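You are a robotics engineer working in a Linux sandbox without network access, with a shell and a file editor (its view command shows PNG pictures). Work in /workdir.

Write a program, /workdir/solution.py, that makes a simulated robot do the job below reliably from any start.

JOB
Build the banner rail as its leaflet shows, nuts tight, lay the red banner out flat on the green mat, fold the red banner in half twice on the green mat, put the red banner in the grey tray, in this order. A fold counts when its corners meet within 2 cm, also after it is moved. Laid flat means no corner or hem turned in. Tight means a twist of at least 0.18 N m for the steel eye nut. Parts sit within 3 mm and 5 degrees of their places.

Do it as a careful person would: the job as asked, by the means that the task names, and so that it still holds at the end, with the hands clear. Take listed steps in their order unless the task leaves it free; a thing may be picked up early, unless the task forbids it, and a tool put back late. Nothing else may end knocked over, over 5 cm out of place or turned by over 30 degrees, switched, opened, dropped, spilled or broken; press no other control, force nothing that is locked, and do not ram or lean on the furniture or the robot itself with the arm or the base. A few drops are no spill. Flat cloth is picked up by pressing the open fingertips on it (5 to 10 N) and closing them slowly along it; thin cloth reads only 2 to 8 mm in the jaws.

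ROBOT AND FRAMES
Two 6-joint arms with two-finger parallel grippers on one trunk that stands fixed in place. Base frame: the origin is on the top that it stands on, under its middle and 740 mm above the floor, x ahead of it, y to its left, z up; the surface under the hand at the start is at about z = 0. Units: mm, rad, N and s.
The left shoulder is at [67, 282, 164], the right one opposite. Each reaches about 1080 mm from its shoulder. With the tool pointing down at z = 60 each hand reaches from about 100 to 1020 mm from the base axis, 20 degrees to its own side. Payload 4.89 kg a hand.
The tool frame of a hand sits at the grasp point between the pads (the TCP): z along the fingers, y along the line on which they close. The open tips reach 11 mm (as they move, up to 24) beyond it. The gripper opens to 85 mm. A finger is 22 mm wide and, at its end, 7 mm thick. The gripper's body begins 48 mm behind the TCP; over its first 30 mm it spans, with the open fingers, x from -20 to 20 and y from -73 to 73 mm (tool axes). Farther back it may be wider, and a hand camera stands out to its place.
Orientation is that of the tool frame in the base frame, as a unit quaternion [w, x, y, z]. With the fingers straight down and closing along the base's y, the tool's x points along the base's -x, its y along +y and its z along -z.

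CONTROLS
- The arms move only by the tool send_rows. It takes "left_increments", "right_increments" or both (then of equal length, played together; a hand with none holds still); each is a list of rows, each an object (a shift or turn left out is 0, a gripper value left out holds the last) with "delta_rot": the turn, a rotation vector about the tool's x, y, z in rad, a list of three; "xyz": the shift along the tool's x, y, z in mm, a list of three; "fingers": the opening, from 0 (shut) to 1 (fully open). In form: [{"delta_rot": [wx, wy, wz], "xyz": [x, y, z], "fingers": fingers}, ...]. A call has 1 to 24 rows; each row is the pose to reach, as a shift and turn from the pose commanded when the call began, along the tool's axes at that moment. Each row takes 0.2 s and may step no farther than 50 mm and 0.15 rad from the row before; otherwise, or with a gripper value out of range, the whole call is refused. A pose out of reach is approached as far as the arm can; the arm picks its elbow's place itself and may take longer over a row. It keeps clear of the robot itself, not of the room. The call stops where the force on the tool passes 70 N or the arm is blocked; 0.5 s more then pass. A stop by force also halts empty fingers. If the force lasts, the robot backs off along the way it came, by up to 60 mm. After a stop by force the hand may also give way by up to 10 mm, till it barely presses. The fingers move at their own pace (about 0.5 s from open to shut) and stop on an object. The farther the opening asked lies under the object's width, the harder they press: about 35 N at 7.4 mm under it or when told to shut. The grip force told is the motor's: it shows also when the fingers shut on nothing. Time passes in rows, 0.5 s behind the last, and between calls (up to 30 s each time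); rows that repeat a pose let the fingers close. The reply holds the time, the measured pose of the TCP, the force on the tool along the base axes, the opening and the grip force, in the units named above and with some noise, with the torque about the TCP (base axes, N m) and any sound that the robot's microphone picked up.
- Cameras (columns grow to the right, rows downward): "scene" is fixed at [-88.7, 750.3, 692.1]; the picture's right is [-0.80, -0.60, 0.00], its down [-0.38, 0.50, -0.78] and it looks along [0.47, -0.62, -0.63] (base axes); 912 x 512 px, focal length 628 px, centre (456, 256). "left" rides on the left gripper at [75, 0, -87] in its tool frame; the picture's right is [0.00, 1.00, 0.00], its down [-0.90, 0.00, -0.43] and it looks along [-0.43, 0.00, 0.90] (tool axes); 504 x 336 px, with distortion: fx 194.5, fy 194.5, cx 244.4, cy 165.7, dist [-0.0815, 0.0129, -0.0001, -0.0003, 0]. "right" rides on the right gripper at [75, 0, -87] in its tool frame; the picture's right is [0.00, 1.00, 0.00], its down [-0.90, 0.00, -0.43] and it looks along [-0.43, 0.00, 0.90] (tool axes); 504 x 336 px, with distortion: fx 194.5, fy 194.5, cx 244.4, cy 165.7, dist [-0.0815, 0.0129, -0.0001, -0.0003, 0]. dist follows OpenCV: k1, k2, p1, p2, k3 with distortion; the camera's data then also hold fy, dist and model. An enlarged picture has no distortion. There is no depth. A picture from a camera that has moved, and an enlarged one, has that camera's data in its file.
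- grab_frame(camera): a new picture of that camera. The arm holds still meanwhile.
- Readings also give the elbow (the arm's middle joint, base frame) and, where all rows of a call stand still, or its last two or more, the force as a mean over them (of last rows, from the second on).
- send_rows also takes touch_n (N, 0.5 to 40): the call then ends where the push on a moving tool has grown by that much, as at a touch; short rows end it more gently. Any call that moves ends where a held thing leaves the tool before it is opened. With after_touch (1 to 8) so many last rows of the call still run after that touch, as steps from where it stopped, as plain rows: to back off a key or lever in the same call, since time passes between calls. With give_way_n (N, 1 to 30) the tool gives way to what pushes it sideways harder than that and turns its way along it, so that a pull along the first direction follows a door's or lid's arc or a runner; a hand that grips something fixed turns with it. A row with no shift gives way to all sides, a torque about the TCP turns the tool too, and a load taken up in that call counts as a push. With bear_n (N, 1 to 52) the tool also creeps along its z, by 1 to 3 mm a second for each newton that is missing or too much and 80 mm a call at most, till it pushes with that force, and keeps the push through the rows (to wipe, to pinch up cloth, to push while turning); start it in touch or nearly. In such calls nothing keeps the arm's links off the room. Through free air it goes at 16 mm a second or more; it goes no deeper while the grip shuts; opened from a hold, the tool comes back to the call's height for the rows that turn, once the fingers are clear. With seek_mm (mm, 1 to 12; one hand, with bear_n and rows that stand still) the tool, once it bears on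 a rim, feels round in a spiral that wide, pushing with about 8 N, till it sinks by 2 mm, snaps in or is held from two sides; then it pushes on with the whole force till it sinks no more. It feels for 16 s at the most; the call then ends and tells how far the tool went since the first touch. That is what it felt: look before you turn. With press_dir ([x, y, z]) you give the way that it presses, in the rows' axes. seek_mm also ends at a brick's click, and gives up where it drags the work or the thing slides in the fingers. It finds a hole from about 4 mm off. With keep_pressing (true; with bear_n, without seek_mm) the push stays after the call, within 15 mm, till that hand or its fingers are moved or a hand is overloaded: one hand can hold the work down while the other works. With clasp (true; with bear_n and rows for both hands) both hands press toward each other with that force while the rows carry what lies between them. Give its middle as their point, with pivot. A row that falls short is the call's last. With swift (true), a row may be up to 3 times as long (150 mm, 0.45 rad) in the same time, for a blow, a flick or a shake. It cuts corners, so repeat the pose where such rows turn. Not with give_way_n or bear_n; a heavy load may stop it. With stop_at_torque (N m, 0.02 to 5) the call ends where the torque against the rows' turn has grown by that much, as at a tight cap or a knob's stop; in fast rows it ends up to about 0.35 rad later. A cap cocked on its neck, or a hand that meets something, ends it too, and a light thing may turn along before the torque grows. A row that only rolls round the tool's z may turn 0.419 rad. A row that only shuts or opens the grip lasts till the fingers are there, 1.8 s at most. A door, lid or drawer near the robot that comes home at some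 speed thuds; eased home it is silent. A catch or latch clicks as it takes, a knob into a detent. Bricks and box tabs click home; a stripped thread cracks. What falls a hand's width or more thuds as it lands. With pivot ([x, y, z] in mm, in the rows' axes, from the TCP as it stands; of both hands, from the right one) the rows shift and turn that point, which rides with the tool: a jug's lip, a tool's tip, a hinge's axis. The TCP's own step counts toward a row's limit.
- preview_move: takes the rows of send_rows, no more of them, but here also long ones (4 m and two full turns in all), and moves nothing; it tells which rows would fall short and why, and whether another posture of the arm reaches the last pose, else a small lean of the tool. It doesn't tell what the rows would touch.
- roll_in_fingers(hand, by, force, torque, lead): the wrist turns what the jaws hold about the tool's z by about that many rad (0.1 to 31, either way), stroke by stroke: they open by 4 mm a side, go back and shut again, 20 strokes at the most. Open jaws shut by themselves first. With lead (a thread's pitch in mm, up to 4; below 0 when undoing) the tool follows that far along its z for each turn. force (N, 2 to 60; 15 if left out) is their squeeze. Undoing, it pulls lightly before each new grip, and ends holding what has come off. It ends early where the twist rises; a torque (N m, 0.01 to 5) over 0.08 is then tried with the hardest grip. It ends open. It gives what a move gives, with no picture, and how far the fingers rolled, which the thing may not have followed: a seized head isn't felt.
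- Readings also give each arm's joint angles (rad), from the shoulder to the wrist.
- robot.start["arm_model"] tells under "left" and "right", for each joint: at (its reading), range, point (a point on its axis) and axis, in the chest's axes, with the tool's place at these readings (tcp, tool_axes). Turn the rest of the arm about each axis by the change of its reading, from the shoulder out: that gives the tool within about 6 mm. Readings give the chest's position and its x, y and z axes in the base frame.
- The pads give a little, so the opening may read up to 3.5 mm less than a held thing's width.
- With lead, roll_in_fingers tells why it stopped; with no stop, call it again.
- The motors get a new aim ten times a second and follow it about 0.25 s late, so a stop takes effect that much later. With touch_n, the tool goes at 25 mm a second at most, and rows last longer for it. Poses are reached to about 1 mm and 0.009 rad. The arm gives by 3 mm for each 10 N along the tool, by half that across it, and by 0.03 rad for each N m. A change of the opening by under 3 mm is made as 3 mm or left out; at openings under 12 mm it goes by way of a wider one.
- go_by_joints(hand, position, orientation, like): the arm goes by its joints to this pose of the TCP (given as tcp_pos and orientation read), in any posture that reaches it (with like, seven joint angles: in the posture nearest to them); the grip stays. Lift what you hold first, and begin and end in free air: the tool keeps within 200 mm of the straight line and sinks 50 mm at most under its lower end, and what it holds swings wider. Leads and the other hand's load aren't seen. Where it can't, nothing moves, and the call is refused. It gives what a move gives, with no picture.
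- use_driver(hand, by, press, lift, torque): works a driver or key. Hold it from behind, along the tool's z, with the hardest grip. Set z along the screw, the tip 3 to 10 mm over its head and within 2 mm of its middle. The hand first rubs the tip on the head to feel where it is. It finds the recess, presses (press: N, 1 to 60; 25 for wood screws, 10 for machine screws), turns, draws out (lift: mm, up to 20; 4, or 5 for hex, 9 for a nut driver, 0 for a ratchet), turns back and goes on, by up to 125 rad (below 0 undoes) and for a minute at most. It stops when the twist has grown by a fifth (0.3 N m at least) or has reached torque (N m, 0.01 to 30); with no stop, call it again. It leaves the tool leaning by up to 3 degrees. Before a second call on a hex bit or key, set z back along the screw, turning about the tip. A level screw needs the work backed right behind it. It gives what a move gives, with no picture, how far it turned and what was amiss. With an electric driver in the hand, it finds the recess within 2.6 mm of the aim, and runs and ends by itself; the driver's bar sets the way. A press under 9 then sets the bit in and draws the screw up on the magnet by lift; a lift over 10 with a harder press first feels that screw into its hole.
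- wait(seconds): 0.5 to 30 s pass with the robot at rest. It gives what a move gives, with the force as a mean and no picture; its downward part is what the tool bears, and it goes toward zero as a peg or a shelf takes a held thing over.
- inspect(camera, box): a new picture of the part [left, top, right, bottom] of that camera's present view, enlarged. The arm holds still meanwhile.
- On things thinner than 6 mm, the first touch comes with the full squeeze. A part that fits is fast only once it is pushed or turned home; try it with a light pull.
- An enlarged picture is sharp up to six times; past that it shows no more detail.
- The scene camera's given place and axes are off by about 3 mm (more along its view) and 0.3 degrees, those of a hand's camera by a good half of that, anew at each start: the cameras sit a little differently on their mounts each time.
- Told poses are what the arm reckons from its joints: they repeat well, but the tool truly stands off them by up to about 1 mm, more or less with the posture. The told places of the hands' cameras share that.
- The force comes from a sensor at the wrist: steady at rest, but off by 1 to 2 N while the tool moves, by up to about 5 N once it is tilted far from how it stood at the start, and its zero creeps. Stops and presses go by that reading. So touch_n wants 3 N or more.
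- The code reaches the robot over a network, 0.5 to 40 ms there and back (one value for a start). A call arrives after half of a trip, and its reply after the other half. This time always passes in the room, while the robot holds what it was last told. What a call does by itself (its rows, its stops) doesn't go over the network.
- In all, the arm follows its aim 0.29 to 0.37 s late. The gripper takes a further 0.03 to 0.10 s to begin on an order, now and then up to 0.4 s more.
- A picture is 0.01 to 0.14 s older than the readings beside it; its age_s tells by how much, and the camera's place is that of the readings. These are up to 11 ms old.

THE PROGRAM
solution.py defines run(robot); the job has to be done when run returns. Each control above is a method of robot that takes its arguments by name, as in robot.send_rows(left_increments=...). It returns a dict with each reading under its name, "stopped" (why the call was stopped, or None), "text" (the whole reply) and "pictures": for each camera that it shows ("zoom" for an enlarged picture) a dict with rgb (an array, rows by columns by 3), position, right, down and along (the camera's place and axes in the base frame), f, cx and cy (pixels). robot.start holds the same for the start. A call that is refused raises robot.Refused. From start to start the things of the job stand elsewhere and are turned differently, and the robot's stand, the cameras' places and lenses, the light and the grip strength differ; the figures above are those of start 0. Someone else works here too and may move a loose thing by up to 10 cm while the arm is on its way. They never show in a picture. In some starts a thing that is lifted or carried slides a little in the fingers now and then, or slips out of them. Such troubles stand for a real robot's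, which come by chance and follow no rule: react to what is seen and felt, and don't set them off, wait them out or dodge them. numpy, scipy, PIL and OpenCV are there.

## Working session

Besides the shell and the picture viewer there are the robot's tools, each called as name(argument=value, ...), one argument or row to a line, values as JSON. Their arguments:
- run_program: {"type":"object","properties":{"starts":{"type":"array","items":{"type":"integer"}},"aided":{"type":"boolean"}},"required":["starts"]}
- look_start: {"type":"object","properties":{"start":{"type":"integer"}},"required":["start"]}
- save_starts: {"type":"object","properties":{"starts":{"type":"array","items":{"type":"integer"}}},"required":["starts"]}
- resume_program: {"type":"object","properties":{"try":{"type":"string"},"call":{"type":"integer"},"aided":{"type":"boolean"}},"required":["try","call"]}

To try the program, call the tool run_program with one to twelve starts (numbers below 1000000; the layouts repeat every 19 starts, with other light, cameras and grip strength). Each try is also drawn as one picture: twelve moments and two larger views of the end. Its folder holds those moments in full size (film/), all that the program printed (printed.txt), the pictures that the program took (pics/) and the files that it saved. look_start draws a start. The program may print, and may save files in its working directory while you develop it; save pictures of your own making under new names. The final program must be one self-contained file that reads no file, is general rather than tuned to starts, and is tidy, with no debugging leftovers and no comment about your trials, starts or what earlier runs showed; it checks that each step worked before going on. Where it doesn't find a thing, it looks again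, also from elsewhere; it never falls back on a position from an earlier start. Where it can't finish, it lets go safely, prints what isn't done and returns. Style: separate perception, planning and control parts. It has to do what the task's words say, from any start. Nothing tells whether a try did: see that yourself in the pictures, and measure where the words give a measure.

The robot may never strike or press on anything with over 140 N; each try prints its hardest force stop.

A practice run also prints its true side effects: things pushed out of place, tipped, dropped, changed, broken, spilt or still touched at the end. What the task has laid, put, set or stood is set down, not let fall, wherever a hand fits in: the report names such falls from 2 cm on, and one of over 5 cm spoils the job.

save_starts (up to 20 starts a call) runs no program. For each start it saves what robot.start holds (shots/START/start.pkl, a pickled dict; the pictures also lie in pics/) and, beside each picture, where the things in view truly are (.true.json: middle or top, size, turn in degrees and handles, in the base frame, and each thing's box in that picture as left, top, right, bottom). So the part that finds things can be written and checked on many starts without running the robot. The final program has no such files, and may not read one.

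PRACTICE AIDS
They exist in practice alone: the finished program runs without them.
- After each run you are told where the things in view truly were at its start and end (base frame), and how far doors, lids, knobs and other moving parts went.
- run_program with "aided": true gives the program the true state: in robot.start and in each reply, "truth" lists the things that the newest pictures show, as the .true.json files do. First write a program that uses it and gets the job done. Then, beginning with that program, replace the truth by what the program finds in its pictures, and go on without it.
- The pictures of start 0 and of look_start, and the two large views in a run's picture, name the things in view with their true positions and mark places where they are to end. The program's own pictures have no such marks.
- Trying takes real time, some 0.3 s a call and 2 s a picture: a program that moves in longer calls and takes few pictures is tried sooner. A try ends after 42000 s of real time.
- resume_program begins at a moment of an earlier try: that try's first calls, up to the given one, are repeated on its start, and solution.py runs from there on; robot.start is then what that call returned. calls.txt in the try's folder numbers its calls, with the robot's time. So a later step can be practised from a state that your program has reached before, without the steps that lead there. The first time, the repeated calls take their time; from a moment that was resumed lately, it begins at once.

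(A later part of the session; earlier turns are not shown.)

```bash
cd /workdir && cat src/45_pinches.py
```

```text
# ======================================================================================
# Planning: where to pinch the banner and how to bring it down
# ======================================================================================

TIP_REACH = finger_reach(0)
NEAREST_REACH = 195.0
SIDE = {"left": 1.0, "right": -1.0}


class Pinch:
    """Where open jaws are set on the cloth; inward runs from the outer finger to the inner one.

    As the jaws close, the hand moves inward by drift times half the opening: with 1 the inner finger
    stays put. The cloth that is to be pulled taut leaves the jaws at the angle slant from inward.
    """

    def __init__(self, hand, spot, inward, yaw, axes, opening, drift):
        self.hand, self.spot, self.inward, self.yaw, self.axes = hand, np.asarray(spot, float), inward, yaw, axes
        self.opening, self.drift, self.slant = opening, drift, 0.0

    def pull_along(self, way):
        self.slant = wrap(heading(way) - heading(self.inward))

    def turn_to_partner(self, mat):
        """Turns so that the pull runs along the mat toward the other hand; returns the angle turned by."""
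        change = wrap(ahead_of(mat) - self.slant) - self.yaw
        self.yaw, self.inward = self.yaw + change, direction(heading(self.inward) + change)
        return change


def on_mat(mat, ahead, left):
    return mat.point(left, -ahead)


def ahead_of(mat):
    return mat.angle - math.pi / 2


def by_tips(tips, axes):
    """The pose at which the shut fingertips are at this point."""
    return tips - TIP_REACH * axes[:, 2], axes


def in_reach(hand, tips, axes):
    """A pose in the air; near its own base the hand has to lean away from it."""
    away = heading(tips[:2] - ARM_BASE[hand])
    for lean in np.arange(0, 0.9, 0.02):
        pose = by_tips(tips, leaned(axes, away, lean))
        if norm((pose[0] - WRIST_TO_TCP * pose[1][:, 2])[:2] - ARM_BASE[hand]) > 278:
            break
    return pose


def aloft(hand, tips, yaw):
    return in_reach(hand, tips, tool(yaw))


def hovering(touch, gap):
    """The pose and opening with which the fingertips stand this far above the mat, on their way to a spot."""
    back = finger_reach(touch.opening) + (gap + 11 * abs(touch.axes[2, 0])) / -touch.axes[2, 2]
    return at_height(touch.spot, MAT_TOP) - back * touch.axes[:, 2], touch.axes, touch.opening


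def stance(hand, spots, yaw, opening, scene, lean=0.0):
    """Axes with which both fingertips can stand on each spot, leaning as little off lean as can be; or None."""
    for change in (0, 0.12, -0.12, 0.24, -0.24, 0.36, -0.36, 0.48, -0.48, 0.6, -0.6):
        poses = [by_tips(at_height(spot, MAT_TOP), tool(yaw, lean + change)) for spot in spots]
        if all(reach_margin(hand, *pose) > 4 and norm(pose[0][:2] - ARM_BASE[hand]) > NEAREST_REACH
               and scene.hand_room(*pose, opening) > 8 and abs(wrist_roll(hand, *pose)) < 2.9 for pose in poses):
            return poses[0][1]
    return None


def pinch_at(hand, spot, inward, scene, opening=44.0, drift=1.0):
    """A pinch whose inner finger is the one that normally faces the other hand, or None if out of reach."""
    for way in heading(inward) + vec(0, 0.13, -0.13, 0.26, -0.26):
        yaw = way + SIDE[hand] * math.pi / 2
        axes = stance(hand, [spot, spot + direction(way) * drift * opening / 2], yaw, opening, scene)
        if axes is not None:
            facing = arm_heading(hand, at_height(spot, 0), axes)
            return Pinch(hand, spot, direction(way), facing + wrap(yaw - facing), axes, opening, drift)
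    return None


def leg_pinch(hand, cloth, tip, legs, scene, further=0.0):
    """A pinch that closes along a hem beside a tip, on the first of these legs that is in reach."""
    for leg in legs:
        spot = tip.xy + leg.along * (40 + further + np.clip(1.4 * tip.gap - 20, 0, 25)) + leg.normal * 10
        depth = np.mean(cloth.depth([spot + leg.along * step for step in (-10, 0, 26)]))
        pinch = pinch_at(hand, spot + leg.normal * np.clip(10 - depth, -6, 8), leg.along, scene)
        if pinch:
            return pinch
    return None


def corner_pinches(cloth, scene, bunch=None):
    """Pinches for the right hand, each with the face that it holds; the likeliest right-handed corner first.

    Tips near the bunch, a place where a pinch took several layers, come last.
    """
    options = []
    for tip in cloth.tips():
        pinch = leg_pinch("right", cloth, tip, [leg for leg in tip.legs[::-1] if leg.length > 0], scene)
        if pinch:
            pinch.pull_along(tip.inward)
            jut = min(norm(tip.xy - cloth.centre), 170)
            bunched = bunch is not None and norm(pinch.spot - bunch) < 100
            options.append((cornerness(tip) + jut / 25 + 2 * cloth.handedness(tip) - 10 * bunched, pinch, tip.front))
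    return [option[1:] for option in sorted(options, key=lambda option: -option[0])]


def heap_pinch(hand, cloth, scene):
    """A wide pinch as near to the middle of the cloth as is in reach, or None."""
    depths = np.where(cloth.mask, cloth.depths, 0)
    while depths.max() > 8:
        spot = cloth.plan.xy[np.unravel_index(depths.argmax(), depths.shape)]
        for angle in (1.6, 0.8, 2.4, 0.0, 3.1):
            pinch = pinch_at(hand, spot, direction(angle), scene, 70.0, 0.0)
            if pinch:
                return pinch
        depths[np.linalg.norm(cloth.plan.xy - spot, axis=-1) < 35] = 0
    return None


def leg_toward(tip, point, agreement):
    """The straight edge of a tip that runs toward a point, or None."""
    leg = max(tip.legs, key=lambda leg: leg.along @ (point - tip.xy))
    return leg if leg.length >= 54 and leg.along @ unit(point - tip.xy) > agreement else None


def long_hems(cloth, mat):
    """Pairs of corners, left and right, with a long hem between them, each with the side it lies on (1: far)."""
    corners, hems = [tip for tip in cloth.tips() if cornerness(tip) > 0.8], []
    for a in corners:
        for b in corners:
            span = b.xy - a.xy
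            if -span @ mat.basis[0] > 0.6 * norm(span) and -40 < norm(span) - BANNER_SIZE[0] < 25:
                legs = leg_toward(a, b.xy, 0.93), leg_toward(b, a.xy, 0.93)
                if all(legs) and legs[0].normal @ legs[1].normal > 0:
                    hems.append((a, b, -np.sign(legs[0].normal @ across(span))))
    return hems


def descent(depth, run):
    """How far on and how high the fingertips go to draw out cloth that hangs by depth, its hem trailing at once."""
    return [(0.0, depth + 14), (18.0, depth - 4), (50.0, depth - 24), (run - 22, 28.0)]


# ======================================================================================
# Planning: the two folds
# ======================================================================================

FOLD_OPENING, FOLD_INSET = 50.0, 10.0
FOLD_SPARE = 2.5  # left over in the upper layer, which the second fold draws back
HALF_HANG = 200.0  # from the fingertips down to the hems, with the banner held by its middle


def fold_pinches(sheet, scene):
    """Pinches at both ends of the line that halves the long sides, closing across it; None if out of reach."""
    far, near = (sheet.corners[0] + sheet.corners[3]) / 2, (sheet.corners[1] + sheet.corners[2]) / 2
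    pinches, ahead = [], unit(far - near)
    for hand, spot in zip(HANDS, (far - FOLD_INSET * ahead + FOLD_SPARE * across(ahead), near + FOLD_INSET * ahead)):
        axes = stance(hand, [spot], heading(ahead), FOLD_OPENING, scene, 0.1 * SIDE[hand])
        if axes is None:
            return None
        pinches.append(Pinch(hand, spot, across(ahead), heading(ahead), axes, FOLD_OPENING, 0.0))
    return pinches


def no_flatter_than(axes, lean):
    """The axes, raised until the hand leans by no more than this."""
    return leaned(axes, heading(axes[:2, 2]), max(0.0, math.acos(np.clip(-axes[2, 2], -1, 1)) - lean))


class Flap:
    """The far half of the halved banner, whose end of the first fold the left hand still holds.

    It turns about a hinge through the banner's middle. With the hinge aslant, through the loose corners, its
    edge slopes up for the right hand to clamp. Places are given along that edge from the corners, and inward.
    """

    CLAMPED = (57.0, 25.0)
    EAR_RISE, BULGE, OVERLAP = 3.0, 15.0, 4.5

    def __init__(self, far, near, held):
        self.origin, self.half = at_height(far, BANNER_TOP), norm(near - far) / 2
        self.inward = at_height(unit(near - far), 0)
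        self.along = np.cross(self.inward, UP)
        self.places = {"left": vec(self.along @ (held - self.origin), self.inward @ (held - self.origin)),
                       "right": vec(*self.CLAMPED)}

    def turned(self, slant, angle):
        return turn(-angle * (math.cos(slant) * self.along + math.sin(slant) * self.inward))

    def point(self, place, slant, angle):
        middle = self.half * (self.along + self.inward)
        return self.origin + middle + self.turned(slant, angle) @ (place[0] * self.along + place[1] * self.inward - middle)

    def left(self, slant, angle, rise, lean, slack=0.0):
        axes = no_flatter_than(self.turned(slant, angle) @ np.column_stack([self.inward, -UP, -self.along]), lean)
        return in_reach("left", self.point(self.places["left"] - (slack, 0), slant, angle) + rise * UP, axes)

    def right(self, slant, angle, rise, bulge=0.0):
        axes = self.turned(slant, min(angle, 0.55 * angle + 0.7, 2.27)) @ np.column_stack([-self.along, UP, self.inward])
        return in_reach("right", self.point(self.places["right"], slant, angle) + rise * UP - bulge * axes[:, 1], axes)

    def raising(self):
        """Stages in which the left hand stands the corner up."""
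        return [{"left": self.left(math.pi / 4, angle, self.EAR_RISE, lean)} for angle, lean in ((0.5, 0.7), (1.05, 0.8), (math.pi / 2, 0.8))]

    def clamping(self):
        return self.right(math.pi / 4, math.pi / 2, self.EAR_RISE, self.BULGE)

    def standing(self):
        """Stages in which both hands stand the whole half up."""
        return [{"left": self.left(slant, math.pi / 2, rise, lean, 6), "right": self.right(slant, math.pi / 2, rise, 12 * slant)}
                for slant, rise, lean in ((0.52, 6, 0.95), (0.26, 4, 1.0), (0, 4, 1.0))]

    def near_corner(self):
        return (self.origin + 2 * self.half * self.inward)[:2]

    def laying(self, corner):
        """Stages in which both hands lay the half over onto the near corner; on the way down it may sag."""
        drift = at_height(corner - self.near_corner(), 0) + self.OVERLAP * (self.inward - self.along)
        stages = []
        for angle, rise, lean, share in ((1.96, -4, 0.95, 0.3), (2.36, -12, 0.85, 0.6), (2.75, -8, 0.7, 0.9), (math.pi, 9, 0.6, 1)):
            left, right = self.left(0, angle, rise + 4 * (angle > 3), lean, 6 - 4 * (angle > 3)), self.right(0, angle, rise)
            stages.append({"left": (left[0] + 0.6 * share * drift, left[1]), "right": (right[0] + share * drift, right[1])})
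        return stages


# ======================================================================================
# Planning: taking the folded banner
# ======================================================================================

class Packet:
    """The quartered banner. Places are given along its right side from the four corners, and inward.

    The left jaws push the second fold up. The right hand's lower finger goes in beneath it, runs back
    under all four layers like a paper knife, and clamps them at the corners.
    """

    LEAN, SLANT, OPENING = 0.85, 0.95, 44.0
    CLAMPED, PINNED = (24.0, 23.0), (77.0, 92.0)
    HANG = 200.0

    def __init__(self, sheet):
        self.origin, side = sheet.corners[2], sheet.corners[3] - sheet.corners[2]
        self.length, self.along, self.inward = norm(side), unit(side), across(unit(side))

    def point(self, along, inward):
        return self.origin + along * self.along + inward * self.inward

    def arching(self, opening):
        """The left jaws astride the second fold; the finger on the cloth stays put and bears the load."""
        axes = leaned(tool(heading(self.inward)), heading(self.inward), 0.3)
        return Pinch("left", self.point(self.length - self.PINNED[0] + opening / 2, self.PINNED[1]), -self.along,
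                     heading(self.inward), leaned(axes, heading(self.along), 1.2 / (opening + 7)), opening, 1.0)

    def knife(self, along, inward, gap=0.8, opening=OPENING):
        """The right hand's pose with the tip of its lower finger a gap above a place."""
        way = heading(self.along) - self.SLANT
        axes = leaned(tool(way + math.pi / 2), way, self.LEAN)
        tip = at_height(self.point(along, inward), MAT_TOP + 7 * math.sin(self.LEAN) + gap)
        return tip + opening / 2 * axes[:, 1] - finger_reach(opening) * axes[:, 2], axes

    def entering(self):
        """The knife's poses from beyond the fold to the corners."""
        return [self.knife(*place) for place in (
            (self.length + 20, 13), (self.length - 50, 15), (self.length - 85, self.CLAMPED[1]), self.CLAMPED)]

    def clamping(self):
        """Stages in which the jaws close toward the lower finger; the arm, being slower, is sent ahead."""
        openings = (self.OPENING, 34, 24, 14, 0, 0, 0)
        poses = [self.knife(*self.CLAMPED, 0.8, max(opening, 5)) for opening in openings[1:]]
        return [{"right": (position + 4 * axes[:, 1], axes, opening)} for (position, axes), opening in zip(poses, openings)]

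    def hanging(self, tips, way, pitch):
        """A stage in which the packet leaves the jaws against a way, sloping down by pitch."""
        down = -at_height(way, 0) * math.cos(pitch) - UP * math.sin(pitch)
        side, cos, sin = at_height(across(way), 0), math.cos(self.SLANT), math.sin(self.SLANT)
        return {"right": in_reach("right", tips, np.column_stack(
            [-sin * side - cos * down, np.cross(side, down), sin * down - cos * side]))}

    def lifting(self):
        return [self.hanging(at_height(self.point(self.CLAMPED[0] + along, self.CLAMPED[1] + inward), height), -self.inward, pitch)
                for along, inward, height, pitch in ((0, 10, 60, 1.0), (10, 45, 130, 1.25), (25, 105, 200, 1.45), (40, 170, 275, 1.57))]

    def over(self, tray, along, height, pitch):
        return self.hanging(at_height(tray.point(along, -40), height), tray.basis[0], pitch)

    def laying(self, tray):
        """Stages that draw the packet along the tray as it comes down."""
        course = [(0, self.HANG + 55)] * 2 + descent(self.HANG, 215) + [(217, 26)]
        return [self.over(tray, run - 112, height, 1.22) for run, height in course]


# ======================================================================================
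# Planning: sliding the open banner over the mat
# ======================================================================================

# Fingertips that press on the cloth at spot and move by shift.
Slide = namedtuple("Slide", "hand spot shift axes opening")


def slide_between(hands, start, end, scene, opening=30.0):
    """A slide for the first of these hands that reaches both places, or None."""
    for hand in hands:
        for yaw in ahead_of(scene.mat) - SIDE[hand] * vec(0, 1.57, 0.8, -0.8, -1.57):
            axes = stance(hand, [start, end], yaw, opening, scene)
            if axes is not None:
                return Slide(hand, start, end - start, axes, opening)
    return None


def wrists_apart(one, another):
    """Whether two hands that slide together keep clear of each other."""
    return all(norm(at_height(one.spot - another.spot + share * (one.shift - another.shift), 0)
                    - (WRIST_TO_TCP + TIP_REACH) * (one.axes[:, 2] - another.axes[:, 2])) > 195 for share in (0, 1))


def slide_pair(hands, moves, scene, opening=30.0):
    """Slides for two hands, each with its start and end, or None if they cannot be made together."""
    slides = [slide_between([hand], *move, scene, opening) for hand, move in zip(hands, moves)]
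    return slides if all(slides) and wrists_apart(*slides) else None


def edge_slides(hands, spot, edge, move_at, scene):
    """Slides at the spot and, on a long edge, at another one further along it; or None."""
    if norm(edge) < BANNER_SIZE.mean():
        slide = slide_between(hands, *move_at(spot), scene)
        return slide and [slide]
    pairs = (slide_pair(hands, [move_at(spot), move_at(spot + share * edge)], scene) for share in (0.83, 0.75, 0.67, 0.6, 0.53))
    return next(filter(None, pairs), None)


def swung(points, centre, shift, angle):
    return centre + shift + (points - centre) @ turn(UP * angle)[:2, :2].T


def scrape_slides(sheet, index, scene):
    """Slides that take a corner which is turned under out past the mat's edge, and others that bring it back.

    The turned piece drops behind the edge and catches there. Where room is short, the next corner lags behind.
    """
    corner, ear, steps = sheet.corners[index], 1.41 * sheet.gaps[index], np.arange(200, 0, -4.0)
    hands = HANDS if index < 2 else HANDS[::-1]
    for behind, beside, lag in ((index ^ 1, 3 - index, 0), (3 - index, index ^ 1, 0), (index ^ 1, 3 - index, 0.5),
                                (index ^ 1, 3 - index, 1)):
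        out, edge = unit(corner - sheet.corners[behind]), sheet.corners[beside] - corner
        past = scene.mat.outside(corner + steps[:, None] * out)
        for step in steps[(past > ear + 8) & (past < ear + 22)]:
            motion = corner, step * out, -lag * step * (out @ across(edge)) / norm(edge) ** 2
            if scene.ground_room(swung(corner + np.linspace(0, 1, 12)[:, None] * edge, *motion)).min() > -4:
                moves = [edge_slides(hands, corner - out * (ear + 30) + unit(edge) * 40, edge,
                                     lambda spot: (spot, swung(spot, *motion)), scene),
                         edge_slides(hands, sheet.corners[behind] + out * 45 + unit(edge) * 35, edge,
                                     lambda spot: (swung(spot, *motion), spot - 5 * out), scene)]
                if all(moves):
                    return moves
    return None


def placing_slides(sheet, scene):
    """Slides that draw the banner by a long side square onto the mat, or None."""
    left, back = scene.mat.local(sheet.corners.mean(0))
    goals = [on_mat(scene.mat, i * BANNER_SIZE[1] / 2 + np.clip(-back, -8, 8), np.clip(left, 0, 40) + j * BANNER_SIZE[0] / 2)
             for i, j in ((1, 1), (-1, 1), (-1, -1), (1, -1))]
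    for insets in sorted(((a, b) for a in range(25, 130, 25) for b in range(25, 130, 25)), key=sum):
        moves = [[corners[k] + (inset + 0.7 * sheet.gaps[k]) * unit(corners[3 - k] - corners[k])
                  + (25 + 0.7 * sheet.gaps[k]) * unit(corners[k ^ 1] - corners[k]) for corners in (sheet.corners, goals)]
                 for k, inset in zip((0, 3) if back > 0 else (1, 2), insets)]
        slides = slide_pair(HANDS, moves, scene)
        if slides:
            return slides
    return None


def corner_wipes(sheet, scene):
    """For each pair of corners, left and right, the wipes out over their tips that are in reach."""
    pairs = []
    for pair in ((0, 3), (1, 2)):
        wipes = []
        for hand, index in zip(HANDS, pair):
            corner, tip = sheet.corners[index], sheet.tips[index]
            out = unit(unit(corner - sheet.corners[index - 1]) + unit(corner - sheet.corners[index - 3]))
            end = (tip.xy if tip.gap and norm(tip.xy - corner) < 14 else corner) + 4 * out
            shift = out * np.clip(3.2 * sheet.gaps[index], 50, 115)
            axes = stance(hand, [end - shift, end], heading(-out), 0.0, scene)
            if axes is not None:
                wipes.append(Slide(hand, end - shift, shift, axes, 0.0))
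        pairs.append(wipes)
    return [wipes for wipes in pairs if wipes]


def stretch_slides(sheet, scene, avoid):
    """The side to pull, and slides for both hands that draw it out from the opposite one and keep all on the mat."""
    options = []
    for side in range(4):
        a, b, c, d = np.roll(sheet.corners, 1 - side, 0)
        along, (length, depth) = unit(c - d), np.roll(BANNER_SIZE, side)
        out = -across(along)
        for pull in range(6, 140, 12):
            ends = [(c + d) / 2 + out * (pull + depth) + along * way * length / 2 for way in (-1, 1)]
            overhang = scene.mat.outside(ends + [c + out * pull, d + out * pull]).max()
            cost = (abs(norm(c - d) - length) + sheet.dents[side - 2] + 3 * max(0.0, overhang + 6) + 0.1 * pull
                    + 10 * (side % 2) + 15 * (side == avoid))
            moves = []
            for corner, end, way, gap in zip((a, b), ends, (-1, 1), np.roll(sheet.gaps, 1 - side)):
                inset = -(17 + 0.7 * gap) * (way * along + out)
                moves.append((corner + inset, end + inset + 2 * way * along))
            options.append((cost, side, sorted(moves, key=lambda move: -move[0] @ (0.5, 1))))
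    for _, side, moves in sorted(options, key=lambda option: option[0])[:20]:
        slides = slide_pair(HANDS, moves, scene, 14.0)
        if slides:
            return side, slides
    return None, None
```

```bash
cd /workdir && cat src/30_banner.py src/40_grasps.py; cat dev/f2.py dev/f4.py dev/v3.py dev/build.sh
```

```text
# ======================================================================================
# Perception: the banner
# ======================================================================================

BANNER_SIZE, BANNER_TOP = vec(434, 275), 4.5
OUTLINE_STEP = 2.0
EAR_GAP = 8.5
BORDER_INSET, PRINT_WARMTH = 17.0, 0.6
# Stretches of the outline (from, to, allowed miss) in which a straight edge is sought beside a tip.
EDGE_FITS = ((8, 80, 2.6), (26, 90, 2.2), (8, 80, 4.0), (8, 54, 2.2), (6, 34, 2.0))
BLUNT_FITS = ((26, 90, 2.6), (44, 108, 2.6))

# An edge that leaves a tip: its direction, its normal into the cloth, how far it runs straight,
# and whether the border printed on the banner's front runs beside it.
Leg = namedtuple("Leg", "along normal length bordered")
# A place where the outline juts out. If it has two straight legs, xy is where they meet and gap how far
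# the cloth stays from there. The first leg lies clockwise of the second; front tells which face is up.
Tip = namedtuple("Tip", "xy angle inward legs gap front")


def redness(rgb):
    logs = np.log(rgb.astype(np.float32) + 4)
    return logs[..., 0] - logs[..., 1]


def fit_line(points):
    """A point on the best line, its direction from the first point to the last, and the worst miss."""
    middle = points.mean(0)
    along = np.linalg.svd(points - middle, full_matrices=False)[2][0]
    along = along * np.sign(along @ (points[-1] - points[0]))
    return middle, along, float(np.abs((points - middle) @ across(along)).max())


def meet(a, u, b, v):
    return a + u * ((b - a) @ across(v)) / (u @ across(v))


class Cloth:
    """The banner seen from above: its mask in a plan and its outline, counterclockwise."""

    def __init__(self, plan, mask):
        self.plan, self.mask, self.redness = plan, mask, redness(plan.rgb)
        green = plan.seen & (plan.colours()[0] < -0.4)
        self.front_redness = (np.median(self.redness[green]) if green.sum() > 100 else -0.4) + 1.41
        self.area, self.centre = mask.sum() * plan.pitch ** 2, plan.xy[mask].mean(0)
        self.cut_off = bool((morph(mask, cv2.MORPH_DILATE, 2) & ~np.pad(plan.seen[1:-1, 1:-1], 1)).any())
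        self.depths = (ndimage.distance_transform_edt(mask) - ndimage.distance_transform_edt(~mask)) * plan.pitch
        ring = max(cv2.findContours(mask.astype(np.uint8), cv2.RETR_EXTERNAL, cv2.CHAIN_APPROX_NONE)[0], key=len)
        ring = ndimage.gaussian_filter1d(plan.point(ring[::-1, 0]), 1.0, axis=0, mode="wrap")
        lengths = np.r_[0, np.cumsum(np.linalg.norm(np.diff(ring, axis=0), axis=1))]
        marks = np.arange(0, lengths[-1], OUTLINE_STEP)
        self.outline = np.stack([np.interp(marks, lengths, ring[:, k]) for k in (0, 1)], 1)

    def depth(self, points):
        """How far the points lie within the outline; below 0 outside."""
        return self.sample(self.depths, np.atleast_2d(points))

    def stretch(self, index, start, end):
        """The outline from start to end millimetres on from a point of it."""
        steps = np.arange(start, end + np.sign(end - start), np.sign(end - start) * OUTLINE_STEP) / OUTLINE_STEP
        return self.outline[(index + steps.astype(int)) % len(self.outline)]

    def sample(self, image, points):
        return ndimage.map_coordinates(image, np.moveaxis(self.plan.pixel(points), -1, 0)[::-1], order=1, mode="nearest")

    def straight_run(self, index, way, fits):
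        """A point on the straight edge that leaves a point of the outline, its direction and its length."""
        for start, end, slack in fits:
            point, along, miss = fit_line(self.stretch(index, way * start, way * end))
            if miss < slack:
                return point, along, end
        return point, along, 0

    def leg(self, xy, along, normal, length):
        steps = np.arange(26, np.clip(length, 34, 64), 3.0)[:, None, None]
        insets = (BORDER_INSET + np.arange(-5, 6, 1.0))[None, :, None]
        paleness = -self.sample(self.redness, xy + along * steps + normal * insets)
        beside = -self.sample(self.redness, xy + along * steps[:, 0] + normal * 7)
        return Leg(along, normal, length, bool(np.mean(paleness.max(1) - beside > 0.3) > 0.7))

    def tip_at(self, index):
        xy, gap = self.outline[index], 0.0
        close, beyond = ([self.straight_run(index, way, fits) for way in (1, -1)] for fits in (EDGE_FITS, BLUNT_FITS))
        for runs, skew, farthest in ((close, 0.3, 32), ((close[0], beyond[1]), 0.25, 45), ((beyond[0], close[1]), 0.25, 45),
                                     (close, 0.6, 32)):
            (a, u, length_u), (b, v, length_v) = runs
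            angle = (heading(v) - heading(u)) % (2 * math.pi)
            if min(length_u, length_v) > 0 and abs(angle - math.pi / 2) < skew and norm(meet(a, u, b, v) - xy) < farthest:
                xy = meet(a, u, b, v)
                gap = self.distance_to(xy)
                break
        near = self.mask & (np.linalg.norm(self.plan.xy - xy, axis=-1) < 60 + gap)
        legs = (self.leg(xy, u, across(u), length_u), self.leg(xy, v, -across(v), length_v))
        front = np.percentile(self.redness[near & (self.depths > 1)], 65) > self.front_redness
        return Tip(xy, angle, unit(self.plan.xy[near].mean(0) - xy), legs, gap, bool(front))

    def tips(self):
        back, ahead = (np.roll(self.outline, shift, 0) - self.outline for shift in (13, -13))
        angles = (np.arctan2(back[:, 1], back[:, 0]) - np.arctan2(ahead[:, 1], ahead[:, 0])) % (2 * math.pi)
        sharpest = (angles == ndimage.minimum_filter1d(angles, 33, mode="wrap")) & (angles < 2.6)
        tips = []
        for tip in sorted(map(self.tip_at, np.flatnonzero(sharpest)), key=cornerness, reverse=True):
            if all(norm(tip.xy - better.xy) > 15 for better in tips):
                tips.append(tip)
        return tips

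    def distance_to(self, xy):
        return float(np.linalg.norm(self.outline - xy, axis=1).min())

    def handedness(self, tip):
        """1 if a long hem seems to leave a tip as its second leg, -1 if as its first, else 0."""
        steps = np.arange(50, 470, 10.0)
        first, second = (10 * np.cumprod(self.depth(tip.xy + 12 * leg.normal + steps[:, None] * leg.along) > -0.06 * steps).sum()
                         for leg in tip.legs)
        return int(np.sign(second - first)) if max(first, second) > 280 else 0


def cornerness(tip):
    """How surely a tip is one of the banner's own corners, lying open: above 2 it can be trusted."""
    shorter, longer = sorted(leg.length for leg in tip.legs)
    borders = sum(leg.bordered for leg in tip.legs)
    score = 1.0 + min(shorter, 60) / 40 - (longer < 54) - tip.gap / 25 - max(0.0, abs(tip.angle - math.pi / 2) - 0.12) / 0.2
    return max(score, -1.0) + ((-2.0, -1.0, 2.0)[borders] if tip.front or borders else 0.0)


def find_cloth(view, ground, centre, half, pitch=1.5, z=BANNER_TOP):
    """The banner within half of centre, or None. On the ground (mat or tray) its pale print is told from what is bare."""
    plan = Plan(view, centre, half, z, pitch)
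    red = plan.seen & (plan.colours()[0] > 0.3)
    warm, near = warmth(cv2.GaussianBlur(plan.rgb, (0, 0), 0.7)), morph(red, cv2.MORPH_DILATE, 30 / pitch)
    within = plan.seen & (ground.outside(plan.xy) < -4)
    bare = warm[within & ~morph(red, cv2.MORPH_DILATE, 8 / pitch)]
    pale = within & near & (warm > (np.percentile(bare, 30) + PRINT_WARMTH) / 2) if bare.size else red
    mask = morph(red, cv2.MORPH_CLOSE, 4 / pitch) | pale
    mask = largest(ndimage.binary_fill_holes(morph(mask, cv2.MORPH_OPEN, 1)))
    return Cloth(plan, mask) if mask.sum() * pitch ** 2 > 600 else None


class Sheet:
    """Four straight edges fitted to a cloth: corners far left, near left, near right and far right.

    Side k ends at corner k. A corner's gap is the cloth missing there, a side's dent how much it wavers.
    """

    def __init__(self, cloth, mat):
        box = box_round(cloth.plan, cloth.mask)
        frame = Box(box.xy, mat.angle + wrap(box.angle - mat.angle, math.pi / 2), (0, 0))
        local, self.cloth, self.dents, lines = frame.local(cloth.outline), cloth, [], []
        half = np.ptp(local, axis=0) / 2
        for axis, sign in ((1, -1), (0, 1), (1, 1), (0, -1)):
            along, out = local[:, 1 - axis], sign * local[:, axis]
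            edge = (out > 0.3 * half[axis]) & (np.abs(along) < max(half[1 - axis] - 32, 0.5 * half[1 - axis]))
            points = cloth.outline[edge if edge.sum() > 5 else out > 0].astype(np.float32)
            dx, dy, x, y = cv2.fitLine(points, cv2.DIST_HUBER, 2.0, 0.01, 0.01).ravel()
            lines.append((vec(x, y), vec(dx, dy)))
            self.dents.append(float(np.ptp((points - (x, y)) @ vec(-dy, dx))))
        self.corners = np.array([meet(*lines[k], *lines[(k + 1) % 4]) for k in range(4)])
        self.tips = [self.tip_near(corner) for corner in self.corners]
        self.gaps = [min(cloth.distance_to(corner), tip.gap or math.inf) for corner, tip in zip(self.corners, self.tips)]
        self.front = bool(np.percentile(cloth.redness[cloth.mask], 65) > cloth.front_redness)
        self.sides = np.linalg.norm(np.roll(self.corners, 1, 0) - self.corners, axis=1)
        self.skew = abs(norm(self.corners[0] - self.corners[2]) - norm(self.corners[1] - self.corners[3]))

    def tip_near(self, corner):
        cloth = self.cloth
        return cloth.tip_at(np.linalg.norm(cloth.outline - corner - 20 * unit(corner - cloth.centre), axis=1).argmin())

    def matches(self, size, slack, gap, dent):
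        """Whether it is a rectangle of this size (far side first), within these limits."""
        return (np.abs(self.sides - np.tile(size, 2)).max() < slack and self.skew < 2 * slack
                and max(self.gaps) < gap and max(self.dents) < dent)

    def lies_on(self, box, margin=4.0):
        return box.outside(self.corners).max() < margin

    def is_open(self):
        return self.matches(BANNER_SIZE, 42, 48, 38)

    def is_flat(self):
        return self.matches(BANNER_SIZE, 9, EAR_GAP, 9.5)

    def has_even_hems(self):
        """Whether the right side is as long, as straight and as sharp at its corners as a single short hem."""
        return abs(self.sides[3] - BANNER_SIZE[1]) < 13 and max(self.gaps[2:]) < 12 and self.dents[3] < 14

    def is_quartered(self, slack):
        return self.matches(BANNER_SIZE / 2 + (2, 0), slack, 16, 36)


# ======================================================================================
# Perception: the tray
# ======================================================================================

TRAY_SIZE, TRAY_RIM, TRAY_FLOOR = vec(322, 222), 36.0, 4.0


def beside(mat):
    """Where the search for the tray begins."""
    return Box(mat.point(-430), mat.angle - math.pi / 2, TRAY_SIZE)


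def find_tray(view, guess, half):
    """The tray within half of a guessed one, or None; what the picture leaves open stays as guessed."""
    plan = Plan(view, guess.xy, half + 220, TRAY_RIM, 4.0)
    hues, grey, light = plan.colours()
    plain = np.abs(hues) < 0.25
    known = view.shows(view.project(np.dstack([plan.xy, np.full(hues.shape, TRAY_RIM)])), past_fingers=True)
    darkest = max(-0.15, np.percentile(np.where(plain & known, light, -1.0)[known], 90) - 0.75) if known.any() else 0.0
    tray = plain & (grey > np.where(light > 0.4, 0.35, 0.6)) & (light > darkest)
    ground = (hues < -0.4) | (plain & (grey < 0.35) & (light > -0.6))
    evidence = (known * (1.0 * tray - ground)).astype(np.float32)
    cut = np.ceil(np.ones(2) * half / plan.pitch).astype(int)
    best = (-math.inf,)
    for turned in np.arange(-0.7, 0.71, 0.035):
        box = Box(guess.xy, guess.angle + turned, TRAY_SIZE)
        edges = [at_height(box.point(*(TRAY_SIZE / 2 - inset) * (i, j)), z)
                 for i in (-1, 1) for j in (-1, 1) for inset, z in ((0, TRAY_RIM), (6, 0.0))]
        pattern = cv2.fillConvexPoly(np.zeros(hues.shape, np.float32), cv2.convexHull(plan.cast(edges)), 1)
        scores = cv2.matchTemplate(evidence, pattern[cut[1]:-cut[1], cut[0]:-cut[0]], cv2.TM_CCORR)
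        shifts = (np.stack(np.meshgrid(*map(np.arange, scores.shape[::-1])), -1) - cut) * plan.pitch
        scores = scores - 1.5 * np.linalg.norm(shifts, axis=-1) - 150 * abs(turned)
        best = max(best, (scores.max(), turned, *((peak(scores) - cut) * plan.pitch)))
    found = Box(guess.xy + best[2:], guess.angle + best[1], TRAY_SIZE)
    within = evidence[found.outside(plan.xy) < 0]
    return found if (within > 0).sum() > 0.2 * within.size and (within < 0).sum() < 0.06 * within.size else None

# ======================================================================================
# Planning: routes, and grasps for the rigid parts
# ======================================================================================

HAND_CORNERS = np.array([(x, s * y, z) for s in (-1, 1) for x, y, z in (
    (20, 73, -48), (-20, 73, -48), (100, 25, -70), (45, 45, -110), (-45, 45, -110))], float)

# A way to hold a part: where along it and how high, the hand's turn to it, the width there, the
# opening with which the fingers come down, and how far their tips stay above the floor.
Hold = namedtuple("Hold", "offset height turn width opening tips")
HOLDS = {"strip": [Hold(0, 7, 0, 28, 42, 2)],
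         "flat spacer": [Hold(0, 7, 0, 18, 30, 2)],
         "tipped spacer": [Hold(0, 7, 0, 18, 30, 2)],
         "lying nut": [Hold(-16.5, 12, 0, 22, 31, 2), Hold(10, 6, 0, 28.6, 37, 1.2), Hold(1, 4, math.pi / 2, 40, 48, 0.6)],
         "standing nut": [Hold(0, EYE_HEIGHT, 0, 6, 24, 17)]}


def fingertip_corners(opening):
    return np.array([(x, s * (opening / 2 + y), finger_reach(opening))
                     for s in (-1, 1) for x in (-11, 0, 11) for y in (0, 7)], float)


def leaflet_clearance(leaflet, position, axes, opening=50.0):
    """How far the hand stays from the leaflet's slope."""
    if leaflet is None:
        return 100.0
    points = position + np.vstack([HAND_CORNERS, fingertip_corners(opening)]) @ axes.T
    along, side = leaflet.local(points).T
    slope = LEAFLET_SLOPE * np.minimum(LEAFLET_DEPTH / 2 - side, LEAFLET_DEPTH)
    over = (points[:, 2] - slope) / math.hypot(1, LEAFLET_SLOPE)
    return float(np.maximum(over, np.abs(along) - leaflet.size[0] / 2).min())


def plan_route(hand, start, goal, clearance, leaflet):
    """Poses from start to goal: up and away from the other arm's base, round the own one, and down."""
    ends = []
    for p, r in (start, goal):
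        away = p[:2] - ARM_BASE[other(hand)]
        gate = ARM_BASE[other(hand)] + unit(away) * max(norm(away), 230.0)
        ends.append((at_height(gate if p[2] < clearance else p, max(p[2], clearance)), r))
    swing = [ends[0]] + swing_path(hand, *ends)
    lifted = [(p + UP * 1.7 * max(0.0, 25 - leaflet_clearance(leaflet, p, r)), r) for p, r in swing]
    return [start] + lifted + [goal]


def leaned(axes, towards, angle):
    return turn(at_height(across(direction(towards)), 0) * angle) @ axes


def reach_margin(hand, position, axes):
    """How far a pose lies within the ring round the arm's base in which the wrist can be."""
    radius = norm((position - WRIST_TO_TCP * axes[:, 2])[:2] - ARM_BASE[hand])
    return min(radius - 268.0, 903.0 - radius)


class Grasp:
    """A way to take a part: yaw is the hand's heading before it leans by lean toward the heading towards."""

    def __init__(self, part, hold, hand, yaw, towards=0.0, lean=0.0):
        self.part, self.hold, self.hand, self.yaw, self.towards, self.lean = part, hold, hand, yaw, towards, lean
        self.axes = leaned(tool(yaw), towards, lean)
        corners = np.vstack([fingertip_corners(hold.opening), fingertip_corners(hold.width)]) @ self.axes.T
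        aim = at_height(part.xy + hold.offset * direction(part.angle), part.floor + hold.height)
        back = (part.floor + hold.tips - corners[:, 2].min() - aim[2]) / self.axes[2, 2]
        self.position = aim + self.axes[:, 2] * back
        self.hover = self.position - 55 * self.axes[:, 2]

    def renewed(self, part):
        """The same grasp for a new sighting of the part."""
        turned = 0.0 if part.kind == "flat spacer" else wrap(part.angle - self.part.angle, math.pi)
        return Grasp(part, self.hold, self.hand, self.yaw + turned, self.towards + turned, self.lean)

    def is_plain(self):
        return self.hand == "right" and self.lean == 0 and self.hold is HOLDS[self.part.kind][0]

    def resembles(self, grasp):
        return (self.hand == grasp.hand and norm(self.position - grasp.position) < 8
                and abs(math.sin(self.yaw - grasp.yaw)) < 0.3)


def grasp_cost(grasp, scene):
    tips = grasp.position + fingertip_corners(grasp.hold.opening) @ grasp.axes.T
    room = scene.room_at(tips, grasp.part)
    body = grasp.position + HAND_CORNERS @ grasp.axes.T
    crowded = max(0.0, 130.0 - np.linalg.norm(body[:, :2] - ARM_BASE[other(grasp.hand)], axis=1).min())
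    posts = [(post - grasp.position) @ grasp.axes for post in scene.posts]
    return (4 * grasp.lean + 2.6 * (grasp.hand == "left") + (not grasp.is_plain())
            + 1.5 * HOLDS[grasp.part.kind].index(grasp.hold)
            + 0.1 * abs(wrist_roll(grasp.hand, grasp.position, grasp.axes))
            + 0.3 * max(0.0, 6.0 - room) + 6 * (room < 0) + 0.01 * crowded
            + 6 * sum(abs(x) < 40 and abs(y) < 85 and z < -42 for x, y, z in posts)
            + 2 * sum(grasp.resembles(missed) for missed in scene.missed))


def leans_for(part, hand, yaw):
    """The leans (towards, angle) worth trying for a grasp."""
    if part.kind == "tipped spacer":
        return [(yaw, 0.45), (yaw + math.pi, 0.45)]
    ways = [yaw, yaw + math.pi]
    if part.kind == "lying nut":
        ways += [heading(part.xy - ARM_BASE["left"]), heading(ARM_BASE[hand] - part.xy)]
    return [(0.0, 0.0)] + [(towards, lean) for towards in ways for lean in (0.2, 0.35, 0.5)
                           if lean < 0.4 or abs(math.sin(towards - yaw)) < 0.7]


def grasp_options(part, scene):
    """Grasps of a part that look reachable, the best first."""
    if part.kind == "flat spacer":
        yaws = heading(part.xy - ARM_BASE["left"]) + np.arange(12) * math.pi / 6
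    else:
        yaws = part.angle + vec(0, math.pi)
    grasps = [Grasp(part, hold, hand, yaw, *lean) for hold in HOLDS[part.kind] for hand in HANDS
              for yaw in yaws + hold.turn for lean in leans_for(part, hand, yaw)]
    return sorted((grasp for grasp in grasps
                   if reach_margin(grasp.hand, grasp.position, grasp.axes) > 0
                   and abs(wrist_roll(grasp.hand, grasp.position, grasp.axes)) < 2.9
                   and leaflet_clearance(scene.leaflet, grasp.position, grasp.axes, grasp.hold.opening) > 6),
                  key=lambda grasp: grasp_cost(grasp, scene))

def print(*a, file=None):
    if file is None: log('   PRINT', *a)
    else: file.write(' '.join(map(str, a)) + '\n')
def banner():
    for t in TRUTH.get('now', []):
        if t['name']=='red banner': return t
def corners(): return np.array(banner()['own_corners'],float)
def spread():
    t=banner()
    if not t: return -1
    c=corners(); return max(norm(a-b) for a in c for b in c)
def pairs():
    t=banner()
    if not t: return -1
    c=corners(); d=lambda i,j:norm(c[i]-c[j])
    return min(max(d(0,1),d(2,3)),max(d(0,3),d(1,2)))
def logc(tag):
    t=banner()
    if t: log('   C',tag,*[f1(c).replace('.0','') for c in t['own_corners']],'open',t['lies_open'],'top',t['top_z'])
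def after(owner,name,fn):
    f0=getattr(owner,name)
    def _w(*a,**k):
        r=f0(*a,**k); fn(a,r); return r
    setattr(owner,name,_w)
def before(owner,name,fn):
    f0=getattr(owner,name)
    def _w(*a,**k):
        fn(a); return f0(*a,**k)
    setattr(owner,name,_w)
def showp(p): return '[%s %s in%.0f yaw%.2f]'%(p.hand[0],f1(p.spot),math.degrees(heading(p.inward)),p.yaw)
def _survey(a,r):
    logc('survey'); t=banner(); tag=''
    if t: tag='/S%.0f'%spread() if spread()<80 else '/P%.0f'%pairs() if pairs()<70 else '/o%.2f'%t['lies_open'] if isinstance(t['lies_open'],float) else ''
    log('   = STEP survey area %.2f%s'%(r.area/BANNER_SIZE.prod(),tag))
after(Fingers,'survey',_survey)
after(Sheet,'__init__',lambda a,r:log('   = sheet sides',f1(a[0].sides),'gaps',f1(a[0].gaps),'dents',f1(a[0].dents),'skew %.0f'%a[0].skew,*map(f1,a[0].corners)))
before(Fingers,'pinch',lambda a:log('   = pinch',*map(showp,a[1])))
after(Fingers,'pinch',lambda a,r:logc('pinched %s'%r))
before(Fingers,'unpinch',lambda a:logc('laid'))
before(Fingers,'draw_off',lambda a:logc('laid'))
before(Fingers,'back_off',lambda a:logc('laid'))
after(Folder,'find_flap',lambda a,r:log('   = flap',f1(r.origin),'half %.1f'%r.half,f1(r.places['left']),'P%.0f'%pairs()))
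before(Fingers,'slide',lambda a:log('   = slide',*['%s%s+%s'%(s.hand[0],f1(s.spot),f1(s.shift)) for s in a[1]]))
after(Spreader,'smooth',lambda a,r:r and log('   = '+a[0].tried[-1][:3].upper()))
after(Spreader,'tauten',lambda a,r:logc('taut %.0f'%r))
after(Spreader,'take_first_corner',lambda a,r:log('   = COR'))
after(Spreader,'take_opposite_corner',lambda a,r:log('   = OPP' if r else '   = NOOPP'))
after(Spreader,'take_next_corner',lambda a,r:log('   = NXT%.0f'%math.degrees(a[1].slant) if r else '   = NONXT'))
after(Spreader,'by_hem',lambda a,r:r and log('   = HEM%+d'%a[0].held_side))
after(Spreader,'look_from_left',lambda a,r:(logc('look'),r and log('   = tips',*['%s k%.1f d%.0f'%(f1(t.xy),cornerness(t),norm(at_height(t.xy,4)-a[0].fingers.tips('right'))) for t in r.tips()])))
before(Folder,'first_fold',lambda a:log('   = FLAT'))
before(Folder,'second_fold',lambda a:log('   = FOLD2'))
before(Stower,'stow',lambda a:log('   = STOW'))
after(Stower,'survey',lambda a,r:(logc('tray'),log('   = END/S%.0f'%spread())))
VERB=[0]
_c1=Arms.call
def _call2(self,control,**k):
    r=_c1(self,control,**k)
    if VERB[0] and control=='send_rows': logc('v')
    return r
_call2.__name__='_call'
Arms.call=_call2
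for o,n in ((Folder,'first_fold'),(Folder,'second_fold'),(Stower,'stow')):
    before(o,n,lambda a:VERB.__setitem__(0,1))
before(Fingers,'look_over',lambda a:VERB.__setitem__(0,0)); after(Stower,'find_tray',lambda a,r:VERB.__setitem__(0,1))
def shot(arms,tag,cams=('scene','left','right')):
    for cam in cams:
        r=arms.robot.grab_frame(camera=cam); cv2.imwrite('x_%03d_%s_%s.png'%(CALLN[0],tag,cam),np.asarray(r['pictures'][cam]['rgb'])[...,::-1])
def variants(robot): pass
def go(robot):
    arms=Arms(robot); eyes=Eyes(arms); scene=Scene(); variants(robot)
    arms.travel({'left':(vec(400,400,330),tool(0)),'right':OVERVIEW},330)
    view=eyes.whole('right'); scene.mat=mat=find_mat([view]); scene.leaflet=arms.leaflet=find_leaflet(view,mat)
    scene.tray=find_tray(view,beside(mat),vec(260,200)); log('mat',show(mat),'tray',show(scene.tray))
    scene.rail=Box(on_mat(mat,0,335),0,RAIL_SIZE)
    BannerJob(arms,eyes,scene).do(); log('DONE')
LIMIT[0]=215
run=guarded(go)
# full job with logs (after f2)
trace(None,'fit_part','find_bar','find_mat','find_leaflet','calibrate_mount')
trace(Bench,'choose_grasp','lower')
trace(RailBuilder,'fit_strip','fit_spacer','fit_nut','look_at_stud','measure_strip')
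def _rail_done(a,r):
    sc=a[0].scene; log('mat',show(sc.mat),'tray',show(sc.tray)); log('   = RAIL'); LIMIT[0]=a[0].arms.state['time_s']+CLOTH_TIME[0]
CLOTH_TIME=[270]
after(RailBuilder,'build',_rail_done)
def go(robot):
    variants(robot); REAL_RUN(robot); log('DONE')
LIMIT[0]=620
run=guarded(go)
def variants(robot):
    p=robot.start['right_tcp_pos']; k=int(round(p[0]*10)*7+round(p[2]*10)*3+round(p[1]*10))%2
    Packet.PINCHED=((55.,85.),(40.,85.))[k]
    log('   = VAR%d'%k)
after(Folder,'find_near_corner',lambda a,r:log('   = near',f1(r),'drift',f1(r-a[1].near_corner())))
after(Stower,'clamp',lambda a,r:(log('   = WID%.1f'%a[0].arms.width('right')),shot(a[0].arms,'clamped',('right',))))
after(Stower,'raise_fold',lambda a,r:(log('   = LW%.1f'%a[0].arms.width('left')),shot(a[0].arms,'arch',('right',))))
before(Packet,'clamping',lambda a:shot(TRUTH['arms'],'under',('right',)))
before(Stower,'stow',lambda a:TRUTH.__setitem__('arms',a[0].arms))
def _end(a,r): log('   = STOWED',r); raise SystemError('end')
after(BannerJob,'is_stowed',_end)
def _late(a):
    if a[0].arms.state['time_s']>100: raise SystemError('late')
before(Spreader,'improve',_late)
LIMIT[0]=205
#!/bin/sh
cd /workdir; extra=""; for n in "$@"; do extra="$extra dev/$n.py"; done
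cat src/*.py dev/hooks.py $extra > solution.py && python -c "import ast;ast.parse(open('solution.py').read())"
```

```bash
cd /workdir && ls runs | grep '^036' ; cat dev/hooks.py; for s in 99 100 104 113; do echo == $s; grep -n "PRINT" runs/036_start$s/log.txt | head -12; done
```

```text
036_start100
036_start102
036_start104
036_start106
036_start109
036_start110
036_start112
036_start113
036_start96
036_start97
036_start98
036_start99

import pickle, time, sys, traceback
REAL_RUN = run
T0 = time.time(); PICN = [0]; TRUTH = {}
def log(*a):
    with open('log.txt', 'a') as f: print(*a, file=f)
def _who(skip=()):
    f = sys._getframe(2); names = []
    while f and len(names) < 2:
        n = f.f_code.co_name
        if n not in ('call', 'roll', 'play', 'follow', 'move', 'shift', 'travel', 'enlarge', 'spot', 'area', 'whole', 'reach', '<lambda>', '<listcomp>', '<genexpr>', '<dictcomp>', '_call', '_call2', '_w') : names.append(n)
        f = f.f_back
    return '<'.join(names)
def f1(v): return '(' + ','.join('%.1f' % x for x in v) + ')'
LIMIT = [520]
_call0 = Arms.call; CALLN = [0]
def _call(self, control, **k):
    CALLN[0] += 1
    if self.state['time_s'] > LIMIT[0]: raise SystemError('dev time limit')
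    try: r = _call0(self, control, **k)
    except Exception as e:
        log(CALLN[0], 'REFUSED', _who(), control, str(e)[:200]); raise
    tr = r.get('truth') or []
    tr = tr['things'] if isinstance(tr, dict) else tr
    TRUTH['now'] = tr
    if control in ('grab_frame', 'inspect'):
        pic = dict(r['pictures']['zoom' if control == 'inspect' else k['camera']]); PICN[0] += 1
        pic['png'] = cv2.imencode('.png', np.asarray(pic.pop('rgb')))[1]
        name = '%03d_%s' % (PICN[0], _who().split('<')[0])
        pickle.dump({'pic': pic, 'truth': tr, 'hand': k['camera'], 'mount': TRUTH.get('mount', {}).get(k['camera']), 'state': {a: b for a, b in self.state.items() if a not in ('pictures', 'truth', 'text', 'arm_model')}}, open(name + '.pkl', 'wb'))
        log(CALLN[0], '  pic', name)
    elif control == 'preview_move':
        if not r['text'].startswith('every'): log(CALLN[0], '  no', _who(), r['text'][:110].replace('\n', ' '))
    else:
        hs = [h for h in HANDS if h + '_increments' in k or k.get('hand') == h] or HANDS
        opt = ' '.join('%s=%.2g' % (a, b) for a, b in k.items() if isinstance(b, (int, float)) and a != 'swift')
        for key in r:
            if 'sound' in key and r[key]: log('   SOUND', r[key])
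        s = (r['stopped'] or ''); s = s.split('): ')[-1][:45] if s else ''
        log(CALLN[0], r['time_s'], _who(), opt, *['%s%s F%s T%.2f j%.2f w%.1f' % (h[0], f1(r[h + '_tcp_pos']), f1(r.get(h + '_mean force', r[h + '_ft_force'])), r[h + '_ft_torque'][2], r[h + '_joint angles'][-1], r[h + '_width']) for h in hs], ('STOP ' + s) if s else '')
    return r
Arms.call = _call
_eyes0 = Eyes.__init__
def _eyes(self, arms):
    _eyes0(self, arms); TRUTH['mount'] = self.mount
Eyes.__init__ = _eyes
def show(x):
    if isinstance(x, Sighting): return '[%s %s %.0f s%.2f]' % (x.kind, f1(x.xy), math.degrees(x.angle), x.score)
    if isinstance(x, Box): return '[box %s %.1f %s]' % (f1(x.xy), math.degrees(x.angle), f1(x.size))
    if isinstance(x, Grasp): return '[grasp %s %s o%.0f yaw%.2f lean%.2f>%.2f]' % (x.part.kind, x.hand, x.hold.offset, x.yaw, x.lean, x.towards)
    if isinstance(x, np.ndarray): return f1(x.ravel()[:12])
    if isinstance(x, (list, tuple)): return '(' + ' '.join(show(y) for y in x) + ')'
    if isinstance(x, float): return '%.2f' % x
    return str(x)[:150]
def trace(owner, *names):
    for name in names:
        def make(fn, name):
            def _w(*a, **k):
                r = fn(*a, **k); log('   =', name, show(r)); return r
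            return _w
        if owner is None: globals()[name] = make(globals()[name], name)
        else: setattr(owner, name, make(getattr(owner, name), name))
def truths(*keys):
    log('   truth', *['%s%s/%s/%s' % (t['name'].split()[-1], f1(t.get('centre', t.get('top'))), t.get('yaw'), t.get('tilt')) for t in TRUTH.get('now', []) if any(k in t['name'] for k in keys)])
def guarded(go):
    def run(robot):
        try: go(robot)
        except Exception: log(traceback.format_exc())
        log('real', time.time() - T0)
    return run

def print(*a, file=None):
    if file is None: log('   PRINT', *a)
    else: file.write(' '.join(map(str, a)) + '\n')
== 99
131:   PRINT trying again: the lying nut slipped
223:   PRINT trying again: the lying nut is no longer where it was seen
243:   PRINT trying again: the lying nut is no longer where it was seen
265:   PRINT trying again: the lying nut is no longer where it was seen
285:   PRINT trying again: the lying nut is no longer where it was seen
307:   PRINT trying again: the lying nut is no longer where it was seen
327:   PRINT trying again: the lying nut is no longer where it was seen
347:   PRINT trying again: the lying nut is no longer where it was seen
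367:   PRINT trying again: the lying nut is no longer where it was seen
370:   PRINT not done: the rail, and laying out, folding and putting away the banner (an eye nut is not tight)
== 100
185:   PRINT trying again: the right hand did not get where it was sent
205:   PRINT trying again: the lying nut slipped
== 104
218:   PRINT trying again: the right hand did not get where it was sent
310:   PRINT trying again: the fingers did not get the banner
504:   PRINT trying again: the fingers did not get both layers of the banner
== 113
92:   PRINT trying again: the strip slipped
251:   PRINT trying again: the lying nut slipped
273:   PRINT trying again: the lying nut slipped
318:   PRINT trying again: the standing nut is no longer where it was seen
376:   PRINT trying again: the right hand did not get where it was sent
```

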